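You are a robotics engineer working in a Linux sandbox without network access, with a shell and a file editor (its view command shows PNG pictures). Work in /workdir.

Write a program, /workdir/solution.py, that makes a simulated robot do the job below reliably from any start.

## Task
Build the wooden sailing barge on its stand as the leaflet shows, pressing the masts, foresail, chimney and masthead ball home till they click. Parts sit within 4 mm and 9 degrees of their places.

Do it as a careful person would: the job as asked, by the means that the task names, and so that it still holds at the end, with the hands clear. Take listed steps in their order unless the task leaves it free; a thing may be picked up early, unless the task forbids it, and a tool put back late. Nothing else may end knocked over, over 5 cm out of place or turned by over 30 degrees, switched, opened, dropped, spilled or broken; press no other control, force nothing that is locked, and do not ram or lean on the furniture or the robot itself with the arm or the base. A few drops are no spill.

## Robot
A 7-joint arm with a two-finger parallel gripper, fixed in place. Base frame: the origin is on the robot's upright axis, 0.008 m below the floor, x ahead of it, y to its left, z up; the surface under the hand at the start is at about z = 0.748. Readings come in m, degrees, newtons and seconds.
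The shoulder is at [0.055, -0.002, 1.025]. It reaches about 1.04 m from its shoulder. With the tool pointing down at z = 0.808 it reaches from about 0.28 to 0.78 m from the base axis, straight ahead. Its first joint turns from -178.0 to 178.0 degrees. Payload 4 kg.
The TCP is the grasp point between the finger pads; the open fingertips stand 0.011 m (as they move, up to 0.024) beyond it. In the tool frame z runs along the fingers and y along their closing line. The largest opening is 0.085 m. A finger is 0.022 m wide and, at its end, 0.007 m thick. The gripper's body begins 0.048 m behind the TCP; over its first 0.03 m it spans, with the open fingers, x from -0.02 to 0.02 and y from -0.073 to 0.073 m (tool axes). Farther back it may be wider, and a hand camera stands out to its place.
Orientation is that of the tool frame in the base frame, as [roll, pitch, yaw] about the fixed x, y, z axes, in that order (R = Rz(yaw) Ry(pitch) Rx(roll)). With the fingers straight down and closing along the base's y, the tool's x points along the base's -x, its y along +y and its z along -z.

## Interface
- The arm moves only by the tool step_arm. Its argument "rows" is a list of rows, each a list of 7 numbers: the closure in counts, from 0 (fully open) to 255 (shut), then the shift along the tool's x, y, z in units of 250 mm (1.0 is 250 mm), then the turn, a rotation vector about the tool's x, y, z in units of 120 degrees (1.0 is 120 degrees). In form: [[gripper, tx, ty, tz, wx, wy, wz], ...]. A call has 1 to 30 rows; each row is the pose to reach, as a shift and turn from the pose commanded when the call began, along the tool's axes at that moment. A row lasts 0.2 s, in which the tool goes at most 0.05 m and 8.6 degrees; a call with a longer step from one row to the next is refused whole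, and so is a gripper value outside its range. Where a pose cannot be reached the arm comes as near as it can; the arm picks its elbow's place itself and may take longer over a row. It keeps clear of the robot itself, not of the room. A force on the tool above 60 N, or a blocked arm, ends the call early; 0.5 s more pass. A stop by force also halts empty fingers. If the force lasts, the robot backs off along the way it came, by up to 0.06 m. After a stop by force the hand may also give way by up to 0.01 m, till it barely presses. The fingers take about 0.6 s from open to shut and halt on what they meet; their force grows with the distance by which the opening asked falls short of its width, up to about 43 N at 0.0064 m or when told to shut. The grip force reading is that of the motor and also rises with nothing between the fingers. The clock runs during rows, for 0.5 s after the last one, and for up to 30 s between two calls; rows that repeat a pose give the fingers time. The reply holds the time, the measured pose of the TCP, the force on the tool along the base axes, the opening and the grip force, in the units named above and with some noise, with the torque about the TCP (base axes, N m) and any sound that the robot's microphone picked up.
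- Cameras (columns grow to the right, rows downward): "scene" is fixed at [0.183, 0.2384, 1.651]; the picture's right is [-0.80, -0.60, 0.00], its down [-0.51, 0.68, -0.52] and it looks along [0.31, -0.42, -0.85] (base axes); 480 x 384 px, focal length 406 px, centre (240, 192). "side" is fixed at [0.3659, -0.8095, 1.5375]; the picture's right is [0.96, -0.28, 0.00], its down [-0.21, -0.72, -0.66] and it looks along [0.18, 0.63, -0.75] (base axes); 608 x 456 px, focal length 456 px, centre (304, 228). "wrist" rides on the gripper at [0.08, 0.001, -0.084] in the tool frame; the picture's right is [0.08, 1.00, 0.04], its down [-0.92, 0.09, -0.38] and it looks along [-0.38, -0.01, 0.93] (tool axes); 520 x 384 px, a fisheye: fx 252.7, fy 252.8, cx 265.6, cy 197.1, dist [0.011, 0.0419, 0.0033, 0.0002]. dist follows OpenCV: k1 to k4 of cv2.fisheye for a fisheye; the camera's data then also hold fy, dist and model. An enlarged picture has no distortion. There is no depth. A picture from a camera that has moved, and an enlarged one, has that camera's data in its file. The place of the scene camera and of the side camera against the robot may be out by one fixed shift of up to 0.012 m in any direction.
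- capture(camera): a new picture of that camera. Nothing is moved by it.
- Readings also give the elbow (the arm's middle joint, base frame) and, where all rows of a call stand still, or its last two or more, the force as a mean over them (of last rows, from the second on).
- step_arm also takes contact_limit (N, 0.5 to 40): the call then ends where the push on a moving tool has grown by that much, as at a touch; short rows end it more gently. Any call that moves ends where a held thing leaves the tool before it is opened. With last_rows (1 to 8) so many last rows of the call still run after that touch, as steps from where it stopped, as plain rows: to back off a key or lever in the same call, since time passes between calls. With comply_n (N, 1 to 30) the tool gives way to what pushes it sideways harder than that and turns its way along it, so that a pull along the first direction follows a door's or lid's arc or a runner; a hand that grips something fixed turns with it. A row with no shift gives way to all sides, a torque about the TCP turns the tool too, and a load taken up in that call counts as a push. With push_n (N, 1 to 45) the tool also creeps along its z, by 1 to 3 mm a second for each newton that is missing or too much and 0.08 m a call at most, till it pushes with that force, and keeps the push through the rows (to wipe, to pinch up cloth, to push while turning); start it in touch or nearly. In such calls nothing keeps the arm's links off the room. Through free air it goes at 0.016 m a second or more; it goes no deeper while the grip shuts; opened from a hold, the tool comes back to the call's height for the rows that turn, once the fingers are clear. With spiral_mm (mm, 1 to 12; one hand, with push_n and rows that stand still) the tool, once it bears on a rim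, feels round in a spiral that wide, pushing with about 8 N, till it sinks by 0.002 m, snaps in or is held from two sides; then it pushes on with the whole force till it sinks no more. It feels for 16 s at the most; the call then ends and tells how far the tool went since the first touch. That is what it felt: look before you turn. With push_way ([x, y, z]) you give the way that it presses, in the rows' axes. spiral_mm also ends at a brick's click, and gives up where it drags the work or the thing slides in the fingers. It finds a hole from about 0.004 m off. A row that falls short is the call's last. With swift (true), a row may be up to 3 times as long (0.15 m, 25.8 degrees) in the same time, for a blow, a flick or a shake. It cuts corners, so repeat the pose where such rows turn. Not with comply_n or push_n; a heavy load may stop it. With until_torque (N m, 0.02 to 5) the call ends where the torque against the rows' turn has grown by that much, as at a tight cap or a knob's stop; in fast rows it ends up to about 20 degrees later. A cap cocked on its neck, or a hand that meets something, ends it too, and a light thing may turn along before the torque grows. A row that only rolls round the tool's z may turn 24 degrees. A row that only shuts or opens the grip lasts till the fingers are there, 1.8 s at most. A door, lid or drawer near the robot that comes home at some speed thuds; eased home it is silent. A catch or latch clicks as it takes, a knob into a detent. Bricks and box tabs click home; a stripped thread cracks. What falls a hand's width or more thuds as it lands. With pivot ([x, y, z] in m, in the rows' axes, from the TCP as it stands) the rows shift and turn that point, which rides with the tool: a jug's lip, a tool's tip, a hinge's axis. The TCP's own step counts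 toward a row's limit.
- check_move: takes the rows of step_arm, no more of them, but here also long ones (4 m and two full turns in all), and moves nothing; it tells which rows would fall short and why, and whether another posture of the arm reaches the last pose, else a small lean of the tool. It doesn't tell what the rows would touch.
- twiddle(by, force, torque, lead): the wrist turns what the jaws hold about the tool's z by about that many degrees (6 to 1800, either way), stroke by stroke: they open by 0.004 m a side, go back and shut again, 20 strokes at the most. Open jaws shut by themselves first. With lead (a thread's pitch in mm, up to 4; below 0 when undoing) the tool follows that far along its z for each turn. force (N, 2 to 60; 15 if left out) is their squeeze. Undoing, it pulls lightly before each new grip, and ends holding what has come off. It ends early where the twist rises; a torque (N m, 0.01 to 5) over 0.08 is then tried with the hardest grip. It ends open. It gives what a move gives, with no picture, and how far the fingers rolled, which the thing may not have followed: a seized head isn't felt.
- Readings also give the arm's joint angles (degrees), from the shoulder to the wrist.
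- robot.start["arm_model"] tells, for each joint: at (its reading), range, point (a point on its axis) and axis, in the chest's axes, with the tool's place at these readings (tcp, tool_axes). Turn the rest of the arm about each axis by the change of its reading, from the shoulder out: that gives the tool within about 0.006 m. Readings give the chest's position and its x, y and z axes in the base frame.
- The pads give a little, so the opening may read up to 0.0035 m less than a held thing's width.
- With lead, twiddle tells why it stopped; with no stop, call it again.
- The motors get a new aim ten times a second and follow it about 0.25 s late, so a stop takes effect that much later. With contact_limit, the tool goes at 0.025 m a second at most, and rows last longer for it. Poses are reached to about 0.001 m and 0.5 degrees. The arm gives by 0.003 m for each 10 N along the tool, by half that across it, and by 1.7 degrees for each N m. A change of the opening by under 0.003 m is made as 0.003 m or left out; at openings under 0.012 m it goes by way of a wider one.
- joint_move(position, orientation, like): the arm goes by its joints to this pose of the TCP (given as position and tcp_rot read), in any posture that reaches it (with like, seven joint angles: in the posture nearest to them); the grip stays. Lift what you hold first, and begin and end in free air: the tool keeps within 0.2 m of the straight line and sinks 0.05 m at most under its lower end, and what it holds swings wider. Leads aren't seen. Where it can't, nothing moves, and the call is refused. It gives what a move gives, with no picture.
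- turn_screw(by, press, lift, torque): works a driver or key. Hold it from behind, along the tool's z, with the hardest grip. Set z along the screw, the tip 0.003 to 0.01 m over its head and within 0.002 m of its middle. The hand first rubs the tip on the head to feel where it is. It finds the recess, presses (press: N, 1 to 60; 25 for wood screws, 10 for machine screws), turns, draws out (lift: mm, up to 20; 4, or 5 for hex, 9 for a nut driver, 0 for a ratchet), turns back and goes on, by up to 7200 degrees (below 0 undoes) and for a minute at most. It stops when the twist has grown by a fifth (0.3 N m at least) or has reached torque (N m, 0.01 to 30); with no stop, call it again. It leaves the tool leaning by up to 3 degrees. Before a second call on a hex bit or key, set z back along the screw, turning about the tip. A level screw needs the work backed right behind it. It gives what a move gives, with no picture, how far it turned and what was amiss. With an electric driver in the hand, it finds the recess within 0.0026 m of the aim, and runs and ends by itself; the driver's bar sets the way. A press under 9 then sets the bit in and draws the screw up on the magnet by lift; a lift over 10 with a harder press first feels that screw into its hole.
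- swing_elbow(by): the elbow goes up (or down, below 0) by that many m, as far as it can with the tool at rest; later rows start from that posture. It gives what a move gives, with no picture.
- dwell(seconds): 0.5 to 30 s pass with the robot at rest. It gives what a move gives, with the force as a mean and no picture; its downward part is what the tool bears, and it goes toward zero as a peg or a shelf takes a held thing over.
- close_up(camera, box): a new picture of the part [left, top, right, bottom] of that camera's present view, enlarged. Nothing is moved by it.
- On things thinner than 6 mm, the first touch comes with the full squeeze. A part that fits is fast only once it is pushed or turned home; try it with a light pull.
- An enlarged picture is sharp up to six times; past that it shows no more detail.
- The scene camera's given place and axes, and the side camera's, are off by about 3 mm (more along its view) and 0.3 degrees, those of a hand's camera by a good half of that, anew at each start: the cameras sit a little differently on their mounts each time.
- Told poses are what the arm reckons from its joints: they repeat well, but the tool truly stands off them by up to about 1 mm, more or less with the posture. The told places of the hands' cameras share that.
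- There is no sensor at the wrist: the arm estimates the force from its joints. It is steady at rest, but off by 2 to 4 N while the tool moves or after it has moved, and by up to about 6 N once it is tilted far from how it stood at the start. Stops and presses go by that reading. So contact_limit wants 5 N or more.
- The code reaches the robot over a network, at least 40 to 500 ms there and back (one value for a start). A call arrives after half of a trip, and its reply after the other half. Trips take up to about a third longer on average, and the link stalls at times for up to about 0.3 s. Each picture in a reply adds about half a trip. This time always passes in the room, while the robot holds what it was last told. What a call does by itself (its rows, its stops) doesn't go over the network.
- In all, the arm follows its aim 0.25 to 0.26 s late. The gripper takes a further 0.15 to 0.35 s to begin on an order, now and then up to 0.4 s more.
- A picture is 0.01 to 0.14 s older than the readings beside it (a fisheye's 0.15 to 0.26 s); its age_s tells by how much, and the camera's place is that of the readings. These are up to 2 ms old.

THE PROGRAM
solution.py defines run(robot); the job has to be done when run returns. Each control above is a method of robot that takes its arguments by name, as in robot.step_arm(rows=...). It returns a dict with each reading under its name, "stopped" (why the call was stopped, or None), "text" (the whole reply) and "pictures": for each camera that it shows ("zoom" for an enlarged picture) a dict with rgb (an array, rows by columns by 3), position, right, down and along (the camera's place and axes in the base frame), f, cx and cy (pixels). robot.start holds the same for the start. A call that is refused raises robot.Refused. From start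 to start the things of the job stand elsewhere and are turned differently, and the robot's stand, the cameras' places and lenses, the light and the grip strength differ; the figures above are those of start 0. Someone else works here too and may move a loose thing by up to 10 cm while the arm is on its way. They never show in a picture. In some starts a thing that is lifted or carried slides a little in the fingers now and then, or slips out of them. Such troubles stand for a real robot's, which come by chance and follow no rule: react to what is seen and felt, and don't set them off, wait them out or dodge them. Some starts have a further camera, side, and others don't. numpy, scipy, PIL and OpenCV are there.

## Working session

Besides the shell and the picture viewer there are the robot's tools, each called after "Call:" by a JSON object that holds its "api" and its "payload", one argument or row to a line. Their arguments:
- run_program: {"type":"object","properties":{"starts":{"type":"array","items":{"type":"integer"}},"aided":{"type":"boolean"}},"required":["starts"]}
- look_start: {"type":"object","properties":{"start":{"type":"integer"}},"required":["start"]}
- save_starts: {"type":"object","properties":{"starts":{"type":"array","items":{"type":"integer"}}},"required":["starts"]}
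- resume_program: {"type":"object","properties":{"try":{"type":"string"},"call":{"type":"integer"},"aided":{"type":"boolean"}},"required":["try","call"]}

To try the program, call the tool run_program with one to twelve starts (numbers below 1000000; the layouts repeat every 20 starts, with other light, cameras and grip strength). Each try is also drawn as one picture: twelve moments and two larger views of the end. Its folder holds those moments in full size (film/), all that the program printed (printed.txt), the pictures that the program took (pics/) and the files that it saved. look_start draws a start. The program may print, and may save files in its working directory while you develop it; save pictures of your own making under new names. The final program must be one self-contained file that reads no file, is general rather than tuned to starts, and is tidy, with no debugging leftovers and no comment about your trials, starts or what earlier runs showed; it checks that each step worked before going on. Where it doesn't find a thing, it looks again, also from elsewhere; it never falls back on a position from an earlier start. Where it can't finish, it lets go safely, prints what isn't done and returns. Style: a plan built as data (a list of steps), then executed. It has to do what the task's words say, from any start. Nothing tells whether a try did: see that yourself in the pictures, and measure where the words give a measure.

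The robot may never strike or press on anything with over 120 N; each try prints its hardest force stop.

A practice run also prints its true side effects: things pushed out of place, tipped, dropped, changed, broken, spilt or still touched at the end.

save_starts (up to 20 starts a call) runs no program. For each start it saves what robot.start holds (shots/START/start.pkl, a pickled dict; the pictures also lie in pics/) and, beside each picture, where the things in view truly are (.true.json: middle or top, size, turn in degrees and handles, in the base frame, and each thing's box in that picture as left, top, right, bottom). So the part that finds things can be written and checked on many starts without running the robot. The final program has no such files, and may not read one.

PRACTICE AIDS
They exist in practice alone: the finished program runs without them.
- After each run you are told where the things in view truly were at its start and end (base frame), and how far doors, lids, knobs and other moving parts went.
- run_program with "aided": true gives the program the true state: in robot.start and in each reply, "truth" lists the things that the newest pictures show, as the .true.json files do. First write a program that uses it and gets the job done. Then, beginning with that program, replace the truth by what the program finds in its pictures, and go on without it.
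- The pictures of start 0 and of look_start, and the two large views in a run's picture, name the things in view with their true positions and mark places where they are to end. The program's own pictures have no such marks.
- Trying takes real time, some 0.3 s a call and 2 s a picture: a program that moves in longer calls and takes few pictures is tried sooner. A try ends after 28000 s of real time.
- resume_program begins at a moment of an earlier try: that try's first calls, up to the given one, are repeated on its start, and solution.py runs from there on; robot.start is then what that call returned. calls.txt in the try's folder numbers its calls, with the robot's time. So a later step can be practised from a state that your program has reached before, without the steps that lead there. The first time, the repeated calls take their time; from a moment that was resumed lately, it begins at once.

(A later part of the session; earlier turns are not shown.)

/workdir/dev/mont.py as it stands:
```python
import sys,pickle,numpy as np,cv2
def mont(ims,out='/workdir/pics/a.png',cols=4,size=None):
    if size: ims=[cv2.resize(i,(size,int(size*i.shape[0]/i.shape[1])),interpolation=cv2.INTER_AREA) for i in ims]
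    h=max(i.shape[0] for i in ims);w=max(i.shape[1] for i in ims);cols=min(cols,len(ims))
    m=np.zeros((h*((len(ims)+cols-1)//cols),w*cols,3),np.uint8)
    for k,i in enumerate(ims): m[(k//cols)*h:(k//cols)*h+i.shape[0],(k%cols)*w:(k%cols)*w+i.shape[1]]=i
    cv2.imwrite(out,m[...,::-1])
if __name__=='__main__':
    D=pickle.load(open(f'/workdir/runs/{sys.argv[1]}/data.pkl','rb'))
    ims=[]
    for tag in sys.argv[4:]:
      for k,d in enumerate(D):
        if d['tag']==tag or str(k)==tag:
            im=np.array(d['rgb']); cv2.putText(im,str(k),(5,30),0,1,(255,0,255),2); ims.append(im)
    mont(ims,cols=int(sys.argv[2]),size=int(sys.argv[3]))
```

```bash
cd /workdir && cat src/e_bench.py; sed -n 1,200p src/j_build.py
```

```text
# ---------------------------------------------------------------- what stands on the table

class Thing:
    def __init__(self, name, shape, T, score=0.0):
        self.name, self.shape, self.pose, self.score = name, shape, T, score
        self.seated_by = None

    def middle(self):
        return apply(self.pose, self.shape.middle)

    def cloud(self):
        return apply(self.pose, self.shape.cloud)


def gap(frame, boxes, points, limit=15.0):
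    """The least distance from boxes, given in a frame, to a cloud of points; negative where they cut in."""
    local = apply(inverse(frame), points)
    local = local[((local > boxes[..., 0].min(0) - limit) & (local < boxes[..., 1].max(0) + limit)).all(1)]
    beyond = np.maximum(boxes[:, None, :, 0] - local, local - boxes[:, None, :, 1])
    worst = beyond.max(2)
    near = worst < limit
    return (np.linalg.norm(np.maximum(beyond[near], 0), axis=1) + np.minimum(worst[near], 0)).min(initial=limit)


class Bench:
    """The hull with its board, and the parts whose places are known."""

    def __init__(self, T, scale):
        self.scale = scale
        self.hull = Thing("hull", Shape(hull_pieces(), scale), T)
        self.board = Thing("board", Shape(board_pieces(), scale, 3.0), T)
        self.shapes = {name: Shape(design.pieces, scale) for name, design in KIT.items()}
        self.parts = []
        self.holders = {name: T @ pose(np.multiply((x, y, WATER), scale)) for name, (x, y, _) in HOLDERS.items()}
        self.last_loss = self.at((0, -130, WATER))
        self.table, self.water = self.at((0, 0, TABLE))[2], self.at((0, 0, WATER))[2]
        self.leaflet = self.at([(x, 140 + 0.3 * h, TABLE + h) for x in range(-230, 265, 12) for h in range(0, 305, 12)])

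    def at(self, points):
        return apply(self.board.pose, np.multiply(points, self.scale))

    def local(self, points):
        return apply(inverse(self.board.pose), points) / self.scale

    def off_board(self, points):
        """How far points lie outside the board's outline; negative inside."""
        x, y, _ = np.moveaxis(self.local(points), -1, 0)
        return np.max([BOARD[0] - x, x - BOARD[1], BOARD[2] - y, y - BOARD[3]], 0)

    def in_bounds(self, points):
        """Whether points are over the board or the table close round it, on this side of the leaflet."""
        return (self.off_board(points) < 210) & (self.local(points)[..., 1] < 135)

    def height(self, points):
        """How high points are above the board or the table under them."""
        return points[..., 2] - np.where(self.off_board(points) < 0, self.water, self.table)

    def things(self, *without):
        return [thing for thing in [self.hull, self.board] + self.parts if thing not in without]

    def blockers(self, *without):
        return [(thing.shape, thing.pose) for thing in self.things(*without)]

    def obstacles(self, *without):
        fixtures = [self.leaflet, apply(self.board.pose, self.board.shape.dots)]
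        return np.concatenate(fixtures + [thing.cloud() for thing in self.things(self.board, *without)])

    def room(self, frame, boxes, points):
        return min(gap(frame, boxes, points), self.height(apply(frame, box_corners(boxes))).min())

    def expect_masts(self):
        """Till they have been seen, the masts are taken to stand in the board's holders."""
        self.parts += [Thing(name, self.shapes[name], T) for name, T in self.holders.items()]

    def loose(self, name):
        return [part for part in self.parts if part.name == name and not part.seated_by]

    def missing(self):
        return list((Counter(step.part for step in PLAN) - Counter(part.name for part in self.parts)).elements())

    def forget(self, part):
        self.parts.remove(part)
        self.last_loss = np.r_[part.middle()[:2], self.water]

    def boat(self):
        return [self.hull] + [part for part in self.parts if part.seated_by]

    def due(self):
        """The steps whose parts are not on their seats."""
        return [step for step in PLAN if all(part.seated_by is not step for part in self.parts)]

    def host(self, step):
        return next((thing for thing in self.boat() if thing.name == step.host), None)

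    def seat(self, step):
        """Where a step's part belongs: on its host, or where that host is going to be."""
        host = self.host(step)
        base = host.pose if host else self.seat(next(earlier for earlier in PLAN if earlier.part == step.host))
        return base @ pose(np.multiply(step.place, self.scale))

    def foreseen(self, step):
        """The bench as it will be when a step's turn has come."""
        later = copy.copy(self)
        built = [Thing(earlier.part, self.shapes[earlier.part], self.seat(earlier)) for earlier in PLAN[:PLAN.index(step)]]
        later.parts = built + [part for part in self.parts if all(part.name != other.name for other in built)]
        return later


def is_water(rgb):
    hue, saturation, _ = np.moveaxis(cv2.cvtColor(np.float32(rgb) / 255, cv2.COLOR_RGB2HSV), -1, 0)
    return (hue > 150) & (hue < 220) & (saturation > 0.15)


def find_board(view, level):
    """The rough pose of the hull, from the printed water round it, and how well that water shows."""
    cell, count = 6.0, 75
    xs, ys = np.arange(-200, 1500, cell), np.arange(-1100, 1100, cell)
    ground = np.stack([*np.meshgrid(xs, ys), np.full((len(ys), len(xs)), level)], -1)
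    pixels = view.project(ground)
    seen = np.float32(view.shows(pixels) * np.where(view.pick(is_water(view.smooth), pixels), 1, -0.5))
    patch = np.stack(np.meshgrid(*[np.arange(-count, count + 1) * cell] * 2), -1)
    best = (0.0, None)
    for yaw in range(0, 360, 2):
        x, y = np.moveaxis(patch @ turn(Z, yaw)[:2, :2], -1, 0)
        outside = np.max([BOARD[0] - x, x - BOARD[1], BOARD[2] - y, y - BOARD[3]], 0) + 10
        pattern = np.float32(np.select([(abs(x) < 150) & (abs(y) < 50), outside < 0, outside < 40], [-1, 1, -1]))
        _, score, _, (column, row) = cv2.minMaxLoc(cv2.matchTemplate(seen, pattern / abs(pattern).sum(), cv2.TM_CCORR))
        if score > best[0]:
            best = score, pose(ground[row + count, column + count] - WATER * Z, turn(Z, yaw))
    return best


def level_shifts(reach, stride):
    steps = np.arange(-reach, reach + 0.1, stride)
    return np.array(list(itertools.product(steps, steps, [0])))


def place_level(shape, T, view, rises=(0,), blockers=()):
    """Tries a large, level thing near a rough pose; returns how well its edges fit the picture, and where."""
    chart, shifts = EdgeChart(view, 3.0 * view.zoom_at(T[:3, 3])), level_shifts(45, 3)
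    trials = [best_shift([chart], shape, pose(T[:3, 3] + rise * Z, turn(Z, yaw) @ T[:3, :3]), shifts, 250)
              for yaw in range(-6, 7) for rise in rises]
    prior = trust((50, 50, 0.03 + np.ptp(rises)), (0.03, 0.03, 10))
    fits = [fit_pose(shape, T, [view], prior, (6, 3, 1.5), most=800, blockers=blockers)
            for _, T in foremost(trials, 4)]
    return max(((edge_support(shape, T, [view], blockers), T) for T in fits), key=lambda fit: fit[0])


def measure_hull(views, T, scale, mount):
    """Fits the hull's pose, the kit's size and the hand camera's true seat to pictures from several sides."""
    camera = apply(inverse(views[0].tool), views[0].told[:3, 3])
    spread = np.r_[[50] * 3, np.radians([0.03, 0.03, 10]), 0.04, [2.0] * 3, np.radians([0.2] * 3), [0.4] * 3 * len(views)]
    slips = np.zeros((len(views), 3))
    for reaches in ((8, 4, 2, 1), (3, 1.5, 0.8)):
        shape = Shape(hull_pieces(), scale)
        alone = [fit_pose(shape, T, [view], trust(10, 0.5), reaches, most=1500) for view in views]
        matches = [match_edges(shape, fit, view, 0.6, 2000) if edge_support(shape, fit, [view]) > 0.45 else None
                   for fit, view in zip(alone, views)]
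        size = scale
        for _ in range(3):
            known = np.r_[[0] * 6, scale - 1, apply(mount, camera) - camera, np.radians(turn_vector(mount[:3, :3])), slips.ravel()]
            matrix, pull = np.diag(spread ** -2.0), known / spread ** 2
            for k, (view, match) in enumerate(zip(views, matches)):
                if match is not None:
                    points, error, slope = edge_errors(shape, pose(T[:3, 3] + slips[k], T[:3, :3] * scale / size), view, match)
                    weight = edge_weights(match, match.miss, 1.5) * min(0.3, 100 / len(error))
                    lever, axes = points - T[:3, 3], view.tool[:3, :3]
                    rows = np.c_[slope, np.cross(lever, slope), (lever * slope).sum(1), -slope @ axes,
                                 -np.cross(points - view.eye, slope) @ axes, np.kron(np.eye(len(views))[k], slope)]
                    matrix += rows.T * weight @ rows
                    pull += rows.T @ (weight * error)
            step = -np.linalg.solve(matrix, pull)
            T = pose(T[:3, 3] + step[:3], cv2.Rodrigues(step[3:6])[0] @ T[:3, :3])
            scale *= 1 + step[6]
            mount = shifted(turned_about(mount, apply(mount, camera), cv2.Rodrigues(step[10:13])[0]), step[7:10])
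            slips += step[13:].reshape(-1, 3)
            for view in views:
                view.remount(mount)
    return T, scale, mount


# ---------------------------------------------------------------- finding loose parts

TILES = [(x * way, y) for y, way in ((50, 1), (-130, -1), (-310, 1)) for x in (345, 115, -115, -345)]


def search(hand, places, slope=0.0, least=LIKELY):
    """Looks down on one place after another, till every part is accounted for."""
    bench, axes = hand.bench, hand.bench.board.pose[:3, :3]
    names, known = bench.missing(), bench.things()
    readings, views, found = [], [], []
    for place in places:
        square_on = hand.polar(pose(place, axes @ turn(Z, 90) @ DOWNWARD))[5]
        try:
            wide = hand.look(place, 150, 370, axes @ (slope, 0, -1), square_on)
        except Trouble:
            continue
        for blob in find_blobs(bench, wide, known + [part for part in found if part.score > SURE]):
            view = hand.zoom(blob.middle, max(60.0, blob.radius + 25))
            chart = EdgeChart(view, 2.0 * view.zoom_at(blob.middle))
            for close in find_blobs(bench, view, known):
                if np.linalg.norm(close.middle - blob.middle) < max(blob.radius, close.radius):
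                    readings += explain(bench, chart, close, sorted(set(names)), known, [view] + views)
        views.append(wide)
        found = choose_readings(readings, names)
        if sum(part.score > SURE for part in found) == len(names):
            break
    bench.parts += [part for part in found if part.score > least]
    LOG('search', *['%s %.2f %s %d %s;' % (p.name[:9], p.score, bench.local(p.middle()).round(), angle(p.pose[:3, 2], Z), TRUTH(p)) for p in found], 'missing', bench.missing())  # DEV


def survey(hand):
    """Looks afresh for all the parts that lie on the table."""
    bench = hand.bench
    bench.parts = [part for part in bench.parts if part.seated_by or upheld(bench, part)]
    search(hand, bench.at(at_height(TILES, WATER)))


def search_boat(hand, name, x, least):
    """Looks from two sides at a stretch of the boat, for a part that has dropped onto it."""
    bench = hand.bench
    shape, hull, blockers = bench.shapes[name], bench.hull.pose, bench.blockers()
    place = apply(hull, (x, 0, shape.radius / 2))
    views = [hand.look(place, 70 + shape.radius, 300, hull[:3, :3] @ sight, 0) for sight in ((-0.25, 0, -1), (0.25, 0.5, -1))]
    for view, twin in itertools.product(views, bench.boat()):
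        if twin.name == name:
            view.paint(view.covered, [twin.cloud()])
    charts = [EdgeChart(view, 2.0 * view.zoom_at(place)) for view in views]
    rests = rest_turns(name) + [np.eye(3)] * all(rest[2, 2] < 0.99 for rest in rest_turns(name))
    turns = [turn(Z, yaw) @ rest for rest in rests for yaw in np.arange(0, yaw_span(name, rest), 10)]
    trials, shifts = [], level_shifts(30, 2.5)
    for R, along, across, level in itertools.product(turns, (-30, 30), (-30, 30), (-12, 0, 12, 24)):
        lying = pose((x + along, across, level - ((shape.corners - shape.middle) @ R[2]).min()), R) @ pose(-shape.middle)
        trials.append(best_shift(charts, shape, hull @ lying, shifts, 60))
    trials = [(score * min(1.0, 0.3 + colour_support(shape, T, views)), T) for score, T in foremost(trials, 200)]
    readings = []
    for _, T in foremost(trials, 16):
        T = fit_pose(shape, leaned(charts, shape, T), views, trust(8, 15), (4.0, 3.0, 2.0, 1.2, 0.8), blockers=blockers)
        readings.append(Thing(name, shape, T, agreement(shape, T, views, blockers) - buried(shape, T, blockers)))
    best = max(readings, key=lambda part: part.score)  # DEV
    LOG('search boat', x, name, best.score, apply(inverse(hull), best.middle()), best.pose[2, :3]); SHOW('boat', views, best)  # DEV
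    bench.parts += choose_readings([part for part in readings if part.score > least], [name])


def search_home(hand, name, home, yaws, slope):
    """Looks from two sides whether a part is on its seat after all, or a mast back in its holder."""
    bench = hand.bench
    shape, blockers = bench.shapes[name], bench.blockers()
    sights = [bench.hull.pose[:3, :3] @ (slope, across, -1) for across in (0.2, 0.8)]
    views = [hand.look(apply(home, shape.middle), 30 + shape.radius, 170 + shape.radius, sight) for sight in sights]
    fits = [fit_pose(shape, home @ pose(rotation=turn(Z, yaw)), views, trust(3, 3), (4.0, 3.0, 1.5, 0.8), pivot=np.zeros(3),
                     blockers=blockers) for yaw in yaws]
    readings = [Thing(name, shape, T, agreement(shape, T, views, blockers)) for T in fits]
    bench.parts += choose_readings([part for part in readings if part.score > 0.58], [name])
    LOG('search home', name, np.array([part.score for part in readings]))  # DEV


def locate(hand, step):
    """A loose part for a step; if none is known, the table and the boat are searched again, also from other sides."""
    bench, name = hand.bench, step.part
    for offset, slope, least in (((0, 0), 0, SURE), ((60, -60), 0.4, 0.56), ((-60, 40), -0.4, 0.48)):
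        if not bench.loose(name):
            search_home(hand, name, bench.seat(step), (-5, 0, 5), slope)
        if not bench.loose(name) and name in HOLDERS:
            search_home(hand, name, bench.holders[name], (0, 90, 180, 270), slope)
        if not bench.loose(name):
            places = [bench.last_loss, *bench.at(at_height(np.add(TILES, offset), WATER))]
            search(hand, sorted(places, key=lambda place: np.linalg.norm(place - bench.last_loss)), slope, least)
        for x in sorted((-110, 0, 110), key=lambda x: abs(x - bench.local(bench.last_loss)[0])):
            if not bench.loose(name):
                search_boat(hand, name, x + offset[0] / 3, least)
    if not bench.loose(name):
        raise Lost("it is not to be found")
    return max(bench.loose(name), key=lambda part: (upheld(bench, part), part.score))


def upheld(bench, part):
    """Whether a part is on the boat or in a holder, rather than lying on the board or the table."""
    return bench.height(part.cloud()).min() > 6 or (part.name in HOLDERS and part.pose[2, 2] > 0.97)


def fit_upheld(bench, part, chart, views):
    """Readings of a part that is in a holder or on the boat; a mast most likely stands on its holder's bottom."""
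    shape, blockers = part.shape, bench.blockers(part)
    starts = [(part.pose, 0.7, 0.0), (best_shift([chart], shape, part.pose, np.arange(-14, 15)[:, None] * Z, 200)[1], 3.0, 0.04)]
    if part.name in HOLDERS and part.pose[2, 3] < bench.water + 20:
        starts = [(shifted(part.pose, (bench.water - part.pose[2, 3]) * Z), 0.15, 0.0), (starts[1][0], 3.0, 0.12)]
    for start, play, doubt in starts:
        for T in (start, best_shift([chart], shape, start, level_shifts(24, 1.5), 200)[1]):
            T = fit_pose(shape, T, views, trust((3, 3, play), 3), (5.0, 3.0, 1.5, 0.8), pivot=np.zeros(3), blockers=blockers)
            yield Thing(part.name, shape, T, agreement(shape, T, views, blockers) - doubt)


def recognise(bench, part, views):
    """Fits a loose part afresh to close pictures; it may turn out to lie otherwise than was thought."""
    chart = EdgeChart(views[0], 2.0 * views[0].zoom_at(part.middle()))
    readings = list(fit_upheld(bench, part, chart, views)) if upheld(bench, part) else []
    if all(reading.score < LIKELY for reading in readings):
        readings.append(fit_lying(bench, part.name, part.pose, views, bench.blockers(part)))
        for blob in find_blobs(bench, views[0], bench.things(part)):
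            if np.linalg.norm(blob.middle - part.middle()) < blob.radius + 25:
                readings += explain(bench, chart, blob, [part.name], bench.things(part), views, 0)
    best = max(readings, key=lambda reading: reading.score)
    LOG('recognise', part.name, len(views), 'score', best.score, 'moved', best.middle() - part.middle(), 'axis %.1f' % angle(best.pose[:3, 2], part.pose[:3, 2]), 'up', best.pose[2, :3], 'other', max([0.] + [r.score for r in readings if angle(r.pose[:3, 2], best.pose[:3, 2]) > 20]), 'vs truth', TRUTH(best))  # DEV
    SHOW('recognise', views, best)  # DEV
    if best.score < LIKELY:
        bench.forget(part)
        raise Trouble("it is no longer where it was")
    part.pose, part.score = best.pose, best.score
    holder = bench.holders.get(part.name)
    if holder is not None and apart(part.pose, holder)[0] < 30 and part.pose[2, 2] > 0.99:
        holder[:2, 3] = part.pose[:2, 3]


# ---------------------------------------------------------------- taking and putting down

def approach(hand, part, seat, later):
    """Looks at a part from two sides and ends with the hand just short of it; returns the move to make."""
    half = min(part.shape.radius + 18, 85)
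    hand.set_fingers(FULL_OPENING)
    bore, outward = part.pose[:3, 2] * (X + Y), unit((part.middle() - hand.shoulder) * (X + Y))
    slope = 0.5 * outward if np.linalg.norm(bore) < 0.8 else 0.7 * bore * np.sign(bore @ outward)
    aside = hand.look(part.middle(), half, 150 + half, slope - Z)
    recognise(hand.bench, part, [aside])
    move, _ = plan_move(hand, part, seat, later=later)
    for _ in range(3):
        hand.travel(move.start @ move.grasp @ pose((0, 0, -STANDOFF)))
        recognise(hand.bench, part, [hand.zoom(part.middle(), half), aside])
        move, _ = plan_move(hand, part, seat, move.start @ move.grasp, later)
        shift, swing = apart(move.start @ move.grasp @ pose((0, 0, -STANDOFF)), hand.aim)
        if shift < 15 and swing < 20:
            return move
    hand.travel(move.start @ move.grasp @ pose((0, 0, -STANDOFF)))
    return move


def point_at(hand, move):
    """Shuts the fingers where there is room for that, and brings them gently to a move's start."""
    tool = move.start @ move.grasp
    LOG('point', move.cost, hand.polar(tool).round(), apply(move.grasp, (0, 0, fingertip(0))).round(), 'shift', (inverse(hand.bench.board.pose) @ (move.goal - move.start))[:3, 3].round())  # DEV
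    jaws, obstacles = np.array([[(-20, 20), (-50, 50), (-50, fingertip(0))]]), hand.bench.obstacles()
    clear = hand.aim
    while gap(clear, jaws, obstacles) < 8:
        clear = clear @ pose((0, 0, -5))
    hand.travel(clear)
    hand.set_fingers(0)
    hand.travel(tool @ pose((0, 0, -25)))
    hand.touch_down(shifted(tool, -1.0 * Z), 3.0)


def nudge(hand, part):
    """Pushes a lying part some way towards open ground, or draws it with the fingertips on its top."""
    move = plan_nudge(hand, part)
    point_at(hand, move)
    if apply(hand.tool, box_corners(finger_boxes(0)))[..., 2].min() > part.cloud()[:, 2].min() + 4.5:
        hand.press([6], hand.tool[2, 3] - 8)
    origin = hand.tool
    hand.move(shifted(hand.aim, (move.goal - move.start)[:3, 3]), 4, contact_limit=8)
    part.pose = shifted(part.pose, 0.85 * (hand.tool - origin)[:3, 3] * (X + Y))
    hand.move(hand.aim @ pose((0, 0, -STANDOFF)), 8)


def close_on(hand, move):
    """Goes the last bit of the way to a move's grasp and shuts the fingers."""
    tool = move.start @ move.grasp
    hand.set_fingers(move.opening)
    hand.move(tool @ pose((0, 0, -30)))
    if not hand.touch_down(tool, 2.0):
        hand.move(tool @ pose((0, 0, -STANDOFF)))
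        raise Trouble("the fingers met something on their way")
    hand.set_fingers(0)
    if abs(hand.opening + 0.4 - move.width) > min(3.0, 0.6 * move.width):
        let_go(hand, move.opening)
        raise Trouble("the fingers did not close on it squarely")


def lifts_boat(hand):
    """Whether the hull under a part that has just been lifted shows better raised along with it than in its place."""
    hull, part = hand.bench.hull, hand.held
    if gap(hull.pose, hull.shape.boxes, part.cloud(), 50) > 45 or part.middle()[2] < hull.pose[2, 3]:
        return False
```

```bash
cd /workdir && sed -n 200,631p src/j_build.py
```

```text
        return False
    views, blockers = [hand.zoom(part.middle(), 90)], hand.bench.blockers(hull, hand.bench.board)
    fits = [fit_pose(hull.shape, shifted(hull.pose, rise * Z), views, trust((1, 1, 0.1 + rise / 5), 0.1 + rise / 4), (2, 1.2, 0.6),
                     pivot=apply(inverse(hull.pose), part.middle()), most=2000, blockers=blockers) for rise in (0, 6, 9, 12)]
    staying, *raised = (edge_support(hull.shape, T, views, blockers) for T in fits)
    LOG('lifts boat?', staying, *raised)  # DEV
    return max(raised) > max(staying + 0.2, 0.55)


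def take(hand, part, seat, later=None):
    try:
        move = approach(hand, part, seat, later)
    except Cramped:
        homes = [seat, hand.bench.holders.get(part.name, seat)]
        if part.pose[2, 2] < 0.9 or all(np.linalg.norm((part.pose - home)[:2, 3]) > 5 for home in homes):
            nudge(hand, part)
        raise
    LOG('take', part.name, 'cost', move.cost, 'width', move.width, 'opening', move.opening, 'polar', hand.polar(move.start @ move.grasp).round(), 'put', hand.polar(move.goal @ move.grasp).round(), 'axis', move.grasp[:3, 1].round(1), 'tip', apply(move.grasp, (0, 0, fingertip(move.width))).round())  # DEV
    close_on(hand, move)
    hold = inverse(hand.tool) @ move.start
    pinch = apply(hold @ move.grasp, (0, 0, fingertip(move.width) - 6))
    hold = turned_about(hold, pinch, turn_onto(hold[:3, :3] @ move.grasp[:3, 1], Y))
    hand.held, hand.width = part, move.width
    hand.hold = hand.taken = shifted(hold, -pinch[1] * Y)
    low = hand.aim
    hand.move(shifted(low, 2 * HOVER * Z), 6)
    if hand.force[2] < -8 or lifts_boat(hand):
        hand.move(low, 6)
        let_go(hand, move.opening)
        hand.bench.forget(part)
        raise Trouble("what the fingers took is not loose")
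    hand.move(shifted(low, max(LIFT, KIT[part.name].lead + HOVER) * Z), 12)
    check_hold(hand, hand.zoom(part.middle(), min(part.shape.radius + 12, 70)))


def check_hold(hand, view):
    """Measures how the part sits in the fingers, where it may have slid."""
    part, axes, pinch = hand.held, hand.tool[:3, :3], hand.pinch()
    shape, before = part.shape, hand.tool @ hand.taken
    views = [view] if hand.scene_mount is None else [view, hand.watch(part.middle(), shape.radius + 45)]
    pivot, blockers = apply(inverse(before), pinch), hand.bench.blockers(part)
    sway = 40 / max(shape.radius, 20)
    firm = trust((0.7, 0.4, 0.7), (0.5, sway, 0.5), axes) + trust((99, 99, 0.1), 99, turn_onto(Z, pinch - view.eye))
    fits = [fit_pose(shape, before, views, firm, reaches, pivot=pivot, blockers=blockers) for reaches in ((1, 0.6), (2.5, 1.2, 0.6))]
    score, T = max(((edge_support(shape, T, views, blockers), T) for T in fits), key=lambda fit: fit[0])
    first = [round(edge_support(shape, T, [v], blockers), 2) for v in views], [len(getattr(match_edges(shape, T, v, 0.6, 300, blockers), 'miss', ())) for v in views]  # DEV
    if score < 0.8:
        charts = [EdgeChart(view, 1.2 * view.zoom_at(pinch)) for view in views]
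        slides = np.array(list(itertools.product(np.arange(-8, 9), [0], np.arange(-4, 13)))) @ axes.T
        slides = np.concatenate([slides + drop * shape.radius * (axes[2, 1] * axes[:, 1] - Z) for drop in (0, 0.15, 0.3)])
        trials = [best_shift(charts, shape, turned_about(before, pinch, turn(axes[:, 1], swing)), slides)
                  for swing in np.arange(-42, 43, 3 * sway)]
        score += 0.04
        for _, rough in foremost(trials, 5) + [(score, T)]:
            fit = fit_pose(shape, rough, views, trust((5, 0.5, 5), (0.7, 15, 0.7), axes), (2.0, 1.5, 1.0, 0.6),
                           anchor=before, pivot=pivot, blockers=blockers)
            support = edge_support(shape, fit, views, blockers) - apart(fit, before)[1] / 400
            if support > score:
                score, T, hand.taken = support, fit, inverse(hand.tool) @ fit
    LOG('hold', part.name, *first, score, 'slid', (apply(T, pivot) - pinch) @ axes, 'turned', turn_vector(T[:3, :3] @ before[:3, :3].T) @ axes, 'vs truth', TRUTH(Thing(part.name, shape, T)))  # DEV
    SHOW('hold', views, Thing(part.name, shape, T, score))  # DEV
    if edge_support(shape, T, [view], blockers) < 0.35:
        raise Trouble("it does not sit in the fingers as it should")
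    part.pose, hand.hold = T, inverse(hand.tool) @ T
    if (pinch - apply(T, pivot))[2] > 15:
        raise Trouble("it has slid too far in the fingers")


def let_go(hand, opening):
    hand.held = None
    hand.set_fingers(opening)
    hand.move(hand.aim @ pose((0, 0, -STANDOFF)), 15)


def insert(hand, goal, feel, rise=0.0):
    """Slides the held part down to a seat, feeling round for the way in if asked; lifts it again if it is not in."""
    part, tool = hand.held, goal @ inverse(hand.hold)
    lead = KIT[part.name].lead - rise
    enough = goal[2, 3] + min(0.55 * lead, 6.0)
    hand.clicked = False
    hand.move(shifted(tool, -1.5 * Z), 3.0, contact_limit=6)
    if not hand.clicked and (part.pose - goal)[2, 3] > 4:
        hand.touch_down(shifted(tool, -1.5 * Z), 4.0)
        if feel and not hand.clicked and part.pose[2, 3] > enough:
            hand.press([9], tool[2, 3], spiral_mm=3)
            hand.touch_down(shifted(hand.aim, ((tool - hand.aim)[2, 3] - 1.5) * Z), 4.0)
        if part.name in HOLDERS and part.pose[2, 3] < enough:
            check_hold(hand, hand.zoom(part.middle(), 70))
    LOG('insert', hand.held.name, 'off', (hand.tool - tool)[:3, 3])  # DEV
    if hand.clicked or part.pose[2, 3] < enough:
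        return True
    hand.move(shifted(hand.aim, max(lead + 2 * HOVER - (part.pose - goal)[2, 3], HOVER) * Z), 8)
    return False


def put_down(hand, move, by_touch=False):
    tool = move.goal @ inverse(hand.hold)
    hand.travel(shifted(tool, (LIFT + HOVER) * Z))
    if hand.held.name in HOLDERS and move.goal[2, 2] > 0.99 and not by_touch:
        check_hold(hand, hand.zoom(hand.held.middle(), 70))
        hand.travel(shifted(move.goal, (LIFT + HOVER) * Z) @ inverse(hand.hold))
        if not insert(hand, move.goal, True, shortfall(hand.bench, hand.held.name, move.goal)):
            raise Trouble("it does not go into its holder")
    else:
        hand.touch_down(shifted(tool, -2 * Z), 3.5)
    roomy = hand.bench.room(hand.tool, finger_boxes(move.release + 24), hand.bench.obstacles()) > 1.5
    let_go(hand, move.release + 24 * (roomy and hand.held.name not in HOLDERS))


def free_hand(hand):
    """Puts down whatever is still held: in its holder, on a face that it can rest on, or else just as it hangs."""
    part = hand.held
    if not part:
        return
    for stops, by_touch in ((stopovers(hand, part), False), (lying_poses(hand, part, [part.pose[:3, :3]]), True)):
        move = hand.held and cheapest([Reach(hand, part, np.concatenate([alike(part.name, T) for T in stops]))])
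        if move:
            with contextlib.suppress(Trouble):
                put_down(hand, move, by_touch)
    if hand.held:
        raise Lost("it cannot be put down")


# ---------------------------------------------------------------- seating

PRESSES = (11, 15, 20, 25, 31, 38, 45, 45, 45)


def track_boat(hand, step, view):
    """Shifts the boat to where a picture shows a step's host; tells whether it does show near its last place."""
    bench = hand.bench
    host, place, axes = bench.host(step), np.multiply(step.place, bench.scale), bench.hull.pose[:3, :3]
    prior = trust((2, 1, 0.03), (0.03, 0.03, 0.15) if host is bench.hull else 0.5, axes)
    blockers = bench.blockers(host, bench.board)
    fits = []
    for slide in (0, -2.5, 2.5):
        T = fit_pose(host.shape, shifted(host.pose, slide * axes[:, 0]), [view], prior, (2.0, 1.2, 0.6), host.pose, place,
                     2000, blockers)
        fits.append((edge_support(host.shape, T, [view], blockers) - 0.03 * abs(slide), T))
    support, T = max(fits, key=lambda fit: fit[0])
    shift = (apply(T, place) - apply(host.pose, place)) * (X + Y)
    LOG('host', host.name, np.array([f[0] for f in fits]), shift, 'boat', bench.local(bench.hull.pose[:3, 3] + shift))  # DEV
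    if support < 0.55:
        return False
    for thing in bench.boat():
        thing.pose = shifted(thing.pose, shift)
    return True


def line_up(hand, step, variant):
    """Brings the held part just over its seat, by sight; before one that clicks, those that it shuts in are checked."""
    bench, part = hand.bench, hand.held
    above = pose((0, 0, KIT[step.part].lead * bench.scale + HOVER)) @ variant

    def picture():
        return hand.zoom(part.pose[:3, 3] - HOVER * Z, np.clip(part.shape.radius + 15, 38, 58))

    def in_order():
        views = [hand.zoom(part.pose[:3, 3], 150)] if step.clicks else []
        return not any(is_amiss(bench, other, views) for other in bench.boat()[1:] if apart(other.pose, part.pose)[0] < 120)

    for looked_round in (False, True):
        hand.travel(shifted(bench.seat(step) @ above, 2 * HOVER * Z) @ inverse(hand.hold))
        view = picture()
        if (track_boat(hand, step, view) and in_order()) or looked_round:
            break
        look_over(hand)
        if bench.due()[0] is not step:
            raise Trouble("an earlier part has left its seat")
    for _ in range(4):
        check_hold(hand, view)
        LOG('line_up', part.pose[:3, 3] - (bench.seat(step) @ above)[:3, 3], apart(bench.seat(step) @ above, part.pose)[1])  # DEV
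        if max(apart(bench.seat(step) @ above, part.pose)) < 1.5:
            return
        hand.move(bench.seat(step) @ above @ inverse(hand.hold), contact_limit=8)
        view = picture()
        track_boat(hand, step, view)


def is_near(T, seat, step):
    """Whether a pose is as near a step's seat as the play of the peg allows, or as a part stands before its click."""
    shift, swing = apart(T, seat)
    return shift < 2.5 + 3 * step.clicks and swing < 8


def sits(hand, part, step, variant):
    """Whether a part shows on its seat; in doubt it is looked at from a second side."""
    bench, shape = hand.bench, part.shape
    half = min(shape.radius + 25, 85)
    views = [hand.zoom(part.middle(), half)]
    while True:
        if not track_boat(hand, step, views[-1]) and len(views) == 1:
            find_boat_again(hand)
        seat, blockers = bench.seat(step) @ variant, bench.blockers(part)
        prior = trust((0.3, 0.3, 3) if len(views) == 1 else 3, 3)
        starts = [seat, part.pose, shifted(seat, 5 * Z)] + [seat @ pose(rotation=turn(Z, yaw)) for yaw in (-6, -3, 3, 6)]
        fits = [fit_pose(shape, T, views, prior, (1.2, 0.8) if T is seat else (3, 1.5, 0.8), seat, np.zeros(3), blockers=blockers)
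                for T in starts]
        part.pose = max(fits, key=lambda T: agreement(shape, T, views, blockers) - apart(T, seat)[0] / 100)
        part.score = agreement(shape, part.pose, views, blockers)
        LOG('inspect', part.name, len(views), part.score, (inverse(seat) @ part.pose)[:3, 3], turn_vector((inverse(seat) @ part.pose)[:3, :3]))  # DEV
        SHOW('inspect', views[::-1], part)  # DEV
        if part.score > LIKELY and is_near(part.pose, seat, step):
            return True
        if len(views) > 1:
            return False
        aslant = np.sign((views[0].eye - part.middle()) @ bench.hull.pose[:3, 0]) * 0.4
        views.append(hand.look(part.middle(), half, 150 + half, bench.hull.pose[:3, :3] @ (aslant, 0.9, -1)))


def grip_in_place(hand, part):
    """Shuts the fingers on a part that is on the boat, by preference on its axis; returns the move."""
    reach = Reach(hand, part, alike(part.name, part.pose), grasps_of(part.name, hand.bench.scale))
    reach.costs += np.linalg.norm((reach.tools[..., :2, :] @ (0, 0, fingertip(0) - 6, 1) - part.pose[:2, 3]), axis=-1) / 5
    move = cheapest([reach])
    if move is None:
        raise Trouble("there is no room to grasp it")
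    LOG('regrip', part.name, move.cost, hand.polar(move.start @ move.grasp).round(), 'tip', apply(move.grasp, (0, 0, fingertip(move.width))).round())  # DEV
    hand.travel(move.start @ move.grasp @ pose((0, 0, -STANDOFF)))
    close_on(hand, move)
    return move


def square_up(hand, part):
    with contextlib.suppress(Trouble):
        let_go(hand, grip_in_place(hand, part).opening)


def touch_top(hand, part):
    """Sets the shut fingertips on the top of a part that is on the boat; returns the tool's height with the part home."""
    move = cheapest([Reach(hand, part, part.pose[None], pushes_of(part.shape))])
    if move is None:
        raise Trouble("there is no room for the fingers over it")
    point_at(hand, move)
    hand.touch_down(shifted(hand.aim, -3.5 * Z), 8.0)
    return (move.start @ move.grasp)[2, 3] - PUSH_GAP


def press_top(hand, part, foot=None):
    hand.press(PRESSES, touch_top(hand, part) - 4, foot)
    hand.move(shifted(hand.aim, 4 * HOVER * Z), 8)


def rock_top(hand, part):
    press_top(hand, part, part.pose)


def rock_in_grip(hand, part):
    move = grip_in_place(hand, part)
    hand.press(PRESSES, hand.tool[2, 3] - 9, part.pose)
    let_go(hand, move.opening)


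def press_briefly(hand, part):
    """Beyond the stand's ends a steady push tips the boat: short pushes, each a little deeper, are over before it does."""
    touch_top(hand, part)
    top = hand.tool
    for depth in (8, 10, 12, 14, 16, 18, 20, 22):
        hand.move(shifted(top, 4 * HOVER * Z))
        hand.follow([shifted(top, height * Z) for height in (-depth, -8, 0, 4 * HOVER)])
        LOG('inspect brief', depth, hand.clicked, hand.stopped)  # DEV
        if hand.clicked or hand.stopped:
            break
    hand.move(shifted(top, 4 * HOVER * Z))


def make_fast(hand, part, step, variant):
    """Checks that a part sits on its seat; presses it in one way after another till it clicks, or squares it if askew."""
    overhangs = abs(step.place[0]) > STAND
    ways = [press_top] + ([press_briefly] * overhangs + [rock_in_grip, rock_top]) * 2 if step.clicks else [square_up]
    while True:
        if not sits(hand, part, step, variant) and not hand.clicked:
            raise Trouble("it did not stay on its seat")
        seen, part.pose = part.middle(), hand.bench.seat(step) @ variant
        askew = bool(ways) and np.linalg.norm(seen - part.middle()) > 3
        if hand.clicked or not (step.clicks or askew):
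            return
        if not ways:
            raise Trouble("it does not click home")
        ways.pop(0)(hand, part)
        hand.set_fingers(FULL_OPENING)


def straighten(hand, mast, step):
    """Pressing can shift the boat on the board: takes it by a mast that is home, and shifts it back."""
    bench = hand.bench

    def astray():
        return (mast.pose[:3, 3] - bench.at(step.place)) * (X + Y)

    for _ in range(2):
        LOG('astray', astray())  # DEV
        if np.linalg.norm(astray()) < 2.5:
            return
        move = grip_in_place(hand, mast)
        hand.move(shifted(hand.aim, -astray()), 1.5, contact_limit=15)
        let_go(hand, move.opening)
        hand.set_fingers(FULL_OPENING)
        find_boat_again(hand)


# ---------------------------------------------------------------- working through the plan

def in_the_way(later, part, step):
    """Whether a loose part lies where the growing boat would cover it or shut it in."""
    bench = later.bench
    x, y, _ = bench.local(part.cloud()).T
    if upheld(bench, part) or y.max() < -130:
        return False
    if ((x > -225) & (x < 185) & (y > -62)).any():
        return True
    try:
        return plan_move(later, part, bench.seat(step))[0].cost > 8
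    except Trouble:
        return True


def set_aside(hand, step):
    """Takes a step's part out of the boat's way, if it lies there."""
    later = copy.copy(hand)
    later.bench = hand.bench.foreseen(step)
    part = next((part for part in hand.bench.loose(step.part) if in_the_way(later, part, step)), None)
    if part:
        take(hand, part, hand.bench.seat(step), later)
        put_down(hand, plan_move(hand, part, hand.bench.seat(step), later=later)[0])
    return True


def bring_to_seat(hand, part, step):
    """Puts a part on its seat and tells which way round, or else puts it down for a new grasp and returns None."""
    bench = hand.bench
    take(hand, part, bench.seat(step))
    for feel in (False, False, True):
        move, final = plan_move(hand, part, bench.seat(step))
        if not final:
            return put_down(hand, move)
        offset = inverse(bench.seat(step)) @ move.goal
        variant = pose(rotation=offset[:3, :3])
        line_up(hand, step, variant)
        if insert(hand, bench.seat(step) @ offset, feel, offset[2, 3]):
            break
    else:
        raise Trouble("it does not go onto its seat")
    if step.clicks and not hand.clicked:
        on_axis = np.linalg.norm((hand.pinch() - part.pose[:3, 3])[:2]) < 10
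        hand.press(PRESSES if on_axis else PRESSES[:1], (bench.seat(step) @ variant @ inverse(hand.hold))[2, 3] - 3)
    let_go(hand, move.release)
    hand.set_fingers(FULL_OPENING)
    return variant


def fit_part(hand, step):
    """One go at a step; tells whether the part is seated. One that has dropped right onto its seat is left there."""
    bench, part = hand.bench, locate(hand, step)
    variant = next((way for way in alike(part.name, np.eye(4)) if is_near(part.pose, bench.seat(step) @ way, step)), None)
    if variant is None:
        variant = bring_to_seat(hand, part, step)
    else:
        hand.look(part.middle(), 60, 150 + part.shape.radius, bench.hull.pose[:3, :3] @ (0.3, 0.4, -1))
    if variant is None:
        return False
    make_fast(hand, part, step, variant)
    part.pose, part.seated_by, hand.clicked = bench.seat(step) @ variant, step, False
    with contextlib.suppress(Trouble, hand.robot.Refused):
        if part.name in HOLDERS:
            straighten(hand, part, step)
        if step.clicks:
            look_over(hand)
    return True


def carry_out(hand, action, step):
    """Repeats an action till it has worked or an earlier step is due again; looks afresh when it keeps failing."""
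    failures, surveyed, due = 0, 0, hand.bench.due()
    for _ in range(24):
        try:
            free_hand(hand)
            if failures >= surveyed + 3:
                find_boat_again(hand)
                survey(hand)
                surveyed = failures
            if hand.bench.due() != due or action(hand, step):
                return
        except Lost:
            raise
        except (Trouble, hand.robot.Refused) as trouble:
            LOG('TROUBLE', step.part, trouble); print('TROUBLE', step.part, trouble)  # DEV
            failures += 1
            if failures > 11:
                raise Lost(trouble) from trouble
    raise Lost("no grasp leads to its seat")


def get_ready(hand, patience=2):
    """Finds the hull and the parts, starting over if that goes wrong."""
    try:
        find_hull(hand)
        measure_scene_camera(hand)
        DEVINIT(hand)  # DEV
        survey(hand)
    except (Trouble, hand.robot.Refused):
        if not patience or not hand.bench:
            raise
        hand.unwind()
        get_ready(hand, patience - 1)


def build(hand):
    get_ready(hand)
    for step in PLAN:
        with contextlib.suppress(Lost):
            carry_out(hand, set_aside, step)
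    for _ in range(2 * len(PLAN)):
        if not hand.bench.due():
            return
        LOG('STEP', hand.bench.due()[0].part)  # DEV
        carry_out(hand, fit_part, hand.bench.due()[0])
    raise Lost("parts keep leaving their seats")


def run(robot):
    hand = Hand(robot)
    try:
        build(hand)
        print("The barge is built.")
    except (Trouble, robot.Refused) as trouble:
        left = [step.part for step in (hand.bench.due() if hand.bench else PLAN)]
        print("Stopped: %s. Not done: %s." % (trouble, ", ".join(left)))
    if hand.bench:
        with contextlib.suppress(Trouble, robot.Refused):
            free_hand(hand)
            hand.travel(hand.rest())
```

```bash
cd /workdir && ls runs/049_start163 runs/049_start163/film; cat dev/lib.py; tail -5 runs/049_start163/calls.txt | cut -c1-200; grep -n "chimney" runs/049_start163/log.txt | head -30 | cut -c1-200
```

```text
runs/049_start163:
cal.pkl
calls.txt
film
film.png
log.txt
pics
printed.txt
rec.pkl
show.pkl
solution.py
watch.pkl

runs/049_start163/film:
00_0s.png
01_31s.png
02_97s.png
03_194s.png
04_278s.png
05_395s.png
06_608s.png
07_834s.png
08_1030s.png
09_1207s.png
10_1491s.png
11_1706s.png
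import glob,pickle,json,sys,os,time
os.environ['OPENBLAS_NUM_THREADS']='1'
for _f in sorted(glob.glob('/workdir/src/*.py')): exec(compile(open(_f).read(),_f,'exec'))
sys.path.insert(0,'/workdir/dev')
from mont import mont
np.set_printoptions(precision=2,suppress=True,linewidth=200)
def draw(shape,T,v,im=None,col=(255,0,255),most=900,r=10):
    im=v.rgb.copy() if im is None else im
    i=shape.visible_dots(apply(inverse(T),v.eye),most)
    for u in v.project(apply(T,shape.dots[i])): cv2.circle(im,tuple(int(x) for x in np.rint(np.clip(u,-1e4,1e4)*16)),r,col,-1,cv2.LINE_AA,4)
    return im
def loadall(name):
    out=[]
    try:
        f=open(name,'rb')
        while True: out.append(pickle.load(f))
    except Exception: return out
WATCH={}
def loadrec(folder):
    WATCH.clear(); WATCH.update({w[0]:w[1:] for w in loadall(folder+'/watch.pkl')}); return loadall(folder+'/rec.pkl')
def pic(p): return dict(p,rgb=cv2.imdecode(p['rgb'],1)) if p['rgb'].ndim<3 else p
def toolof(r): return pose(np.array(r['position'])*1000,Rotation.from_euler('xyz',r['tcp_rot'],degrees=True).as_matrix())
def recviews(rec,mount=np.eye(4),which=None):
    V={}; c0=inverse(toolof(rec[0][2]))@camera_pose(rec[0][2]['pictures']['wrist'])
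    for n,(name,kw,r) in enumerate(rec):
        if 'position' in r: tool=toolof(r); op=r['opening']*1000
        if name=='close_up' and (which is None or n in which):
            if kw['camera']!='wrist':
                v=V[n]=View(pic(r['pictures']['zoom']),np.eye(4)); v.n=n; v.truth=r.get('truth')
                if n in WATCH: v.remount(WATCH[n][0]@inverse(v.told)); v.covered=cv2.imdecode(WATCH[n][1],0)
                continue
            tool=camera_pose(r['pictures']['zoom'])@inverse(c0); v=V[n]=View(pic(r['pictures']['zoom']),tool,mount); v.truth=r.get('truth'); v.n=n
            v.paint(v.covered,apply(tool,box_corners(finger_boxes(op))),1+v.f/200)
    return V
TN={'port leeboard':'leeboard','starboard leeboard':'leeboard','barrel':'toy barrel','chimney':'stove chimney'}
def things(t): return t['things'] if isinstance(t,dict) else (t or [])
def versus(p,truth):
    c=[np.array(t['centre'])*1000 for t in truth if t['name']==TN.get(p.name,p.name)]
    return min((p.middle()-x for x in c),key=np.linalg.norm) if c else None
def crop(v,shape,T,size=240,half=None,text=''):
    c=apply(T,shape.middle); half=(half or shape.radius*1.3+5)*v.zoom_at(c); u=v.project(c); k=size/2/half
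    M=np.array([[k,0,size/2-k*u[0]],[0,k,size/2-k*u[1]]]); im=cv2.warpAffine(v.rgb,M,(size,size),flags=cv2.INTER_CUBIC)
    i=shape.visible_dots(apply(inverse(T),v.eye),250)
    for q in v.project(apply(T,shape.dots[i])): cv2.circle(im,tuple(int(x) for x in np.rint((M[:,:2]@q+M[:,2])*16)),10,(255,0,255),-1,cv2.LINE_AA,4)
    cv2.putText(im,text,(2,14),0,.45,(0,0,0),3); cv2.putText(im,text,(2,14),0,.45,(255,255,255),1)
    return im
def LOG(*a): print(*[('%.2f'%x if isinstance(x,(float,np.floating)) else x) for x in a])
def SHOW(*a): pass
def TRUTH(p): return None
def fakehand(rec,b,m):
    st=dict(rec[0][2]); st['pictures']={k:pic(v) for k,v in st['pictures'].items()}
    h=Hand(type('R',(),dict(start=st))); h.bench=b; h.mount=m; return h
def state(run,call,tag=None):
    """hand, bench, part, record of the last SHOW at or before a call"""
    d='/workdir/runs/'+run; T,k,m=pickle.load(open(d+'/cal.pkl','rb')); b=Bench(T,k); rec=loadrec(d)
    S=[s for s in loadall(d+'/show.pkl') if s[1]<=call and tag in(None,s[0])][-1]
    for n,P,seated in S[6]:
        t=Thing(n,b.shapes[n],P,1.); t.seated=seated; b.parts.append(t)
    for t in b.parts:
        if t.seated and t.name=='rudder': b.hull.pose=t.pose@pose(-np.multiply(PLAN[2].place,k))
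    p=min((t for t in b.parts if t.name==S[3]),key=lambda t:apart(t.pose,S[4])[0]); p.before=p.pose; p.pose=S[4]
    h=fakehand(rec,b,m); r=[x[2] for x in rec[:S[1]+1] if 'position' in x[2]][-1]; h.note(r); h.aim=h.tool
    return h,b,p,S,rec
941 1688.6 s step_arm
942 1688.7 s close_up
943 1696.0 s step_arm
944 1696.1 s close_up
945 1705.9 s step_arm
78:search topsail 0.93 [-225.  -75.  -36.] 5 ; barrel 0.91 [  12. -225.  -46.] 0 ; masthead  0.91 [ 126. -342.  -47.] 10 ; deck cabi 0.89 [-137. -161.  -34.] 0 ; lifebuoy 0.88 [  64. -292.  -52.] 0 ; 
668:STEP chimney
672:recognise chimney 1 score 0.78 moved [-10.68   3.19  -0.04] axis 89.6 up [ 1.   -0.    0.06] other 0.48 vs truth 
677:recognise chimney 2 score 0.76 moved [0.1  0.14 0.06] axis 0.7 up [1.   0.   0.05] other 0.00 vs truth 
678:take chimney cost 4.71 width 16.13 opening 28.13 polar [  24.  517.  783.    3.   -3. -133.] put [  8. 658. 853. -76. -31. -68.] axis [0. 1. 0.] tip [-3.  0. 26.]
688:hold chimney [0.89, 0.23] [129, 76] 0.69 slid [-0.6  -0.58  1.21] turned [-0.13 -1.5  -0.84] vs truth 
698:hold chimney [0.85, 0.3] [129, 60] 0.72 slid [ 0.92  0.12 -0.93] turned [-0.06 -0.07 -0.72] vs truth 
701:TROUBLE chimney it slipped out of the fingers
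707:search home chimney [0.06 0.05 0.06]
746:search chimney 0.43 [-148.   -1.  -43.] 86 ; missing ['chimney']
751:search boat -110.00 chimney 0.12 [-122.89    1.22   14.12] [ 0.96 -0.23  0.15]
758:search boat 0.00 chimney 0.41 [42.61 -2.93 19.97] [ 0.98 -0.21  0.04]
765:search boat 110.00 chimney 0.36 [49.43 -2.29 20.21] [0.96 0.23 0.18]
771:search home chimney [0.04 0.04 0.04]
809:search missing ['chimney']
814:search boat -90.00 chimney 0.30 [-119.52   -1.53   23.78] [ 0.96 -0.24  0.12]
821:search boat 20.00 chimney 0.39 [48.61 -0.89 20.7 ] [ 0.9  -0.01  0.43]
828:search boat 130.00 chimney 0.23 [136.68  -0.88  19.48] [ 0.98  0.16 -0.08]
833:search home chimney [0.05 0.04 0.05]
869:search chimney 0.57 [195. 144. -51.] 86 ; missing []
873:recognise chimney 1 score 0.86 moved [ 0.11 -0.27  0.  ] axis 0.2 up [0.96 0.26 0.06] other 0.00 vs truth 
874:TROUBLE chimney there is no room for the fingers beside it
878:recognise chimney 1 score 0.88 moved [-0.32 -0.47  0.  ] axis 0.1 up [0.96 0.26 0.06] other 0.00 vs truth 
879:TROUBLE chimney there is no room for the fingers beside it
927:search masthead  0.89 [ 127. -342.  -47.] 10 ; topsail 0.83 [-279. -329.  -44.] 5 ; chimney 0.46 [195. 143. -51.] 86 ; missing []
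930:recognise chimney 1 score 0.87 moved [ 0.43 -0.46  0.01] axis 3.9 up [0.96 0.26 0.06] other 0.43 vs truth 
931:TROUBLE chimney there is no room for the fingers beside it
934:recognise chimney 1 score 0.88 moved [-0.06  0.03 -0.  ] axis 0.0 up [0.96 0.26 0.06] other 0.00 vs truth 
935:TROUBLE chimney there is no room for the fingers beside it
939:recognise chimney 1 score 0.87 moved [-0.18 -0.09 -0.01] axis 0.0 up [0.96 0.26 0.06] other 0.42 vs truth 
```

```bash
cd /workdir && ls runs/049_start163/pics | tail -5; python3 -c "
from PIL import Image
a=Image.open('runs/049_start163/film.png'); print(a.size)
"
```

```text
994_zoom.png
995_zoom.json
995_zoom.png
997_zoom.json
997_zoom.png
(1280, 1000)
```

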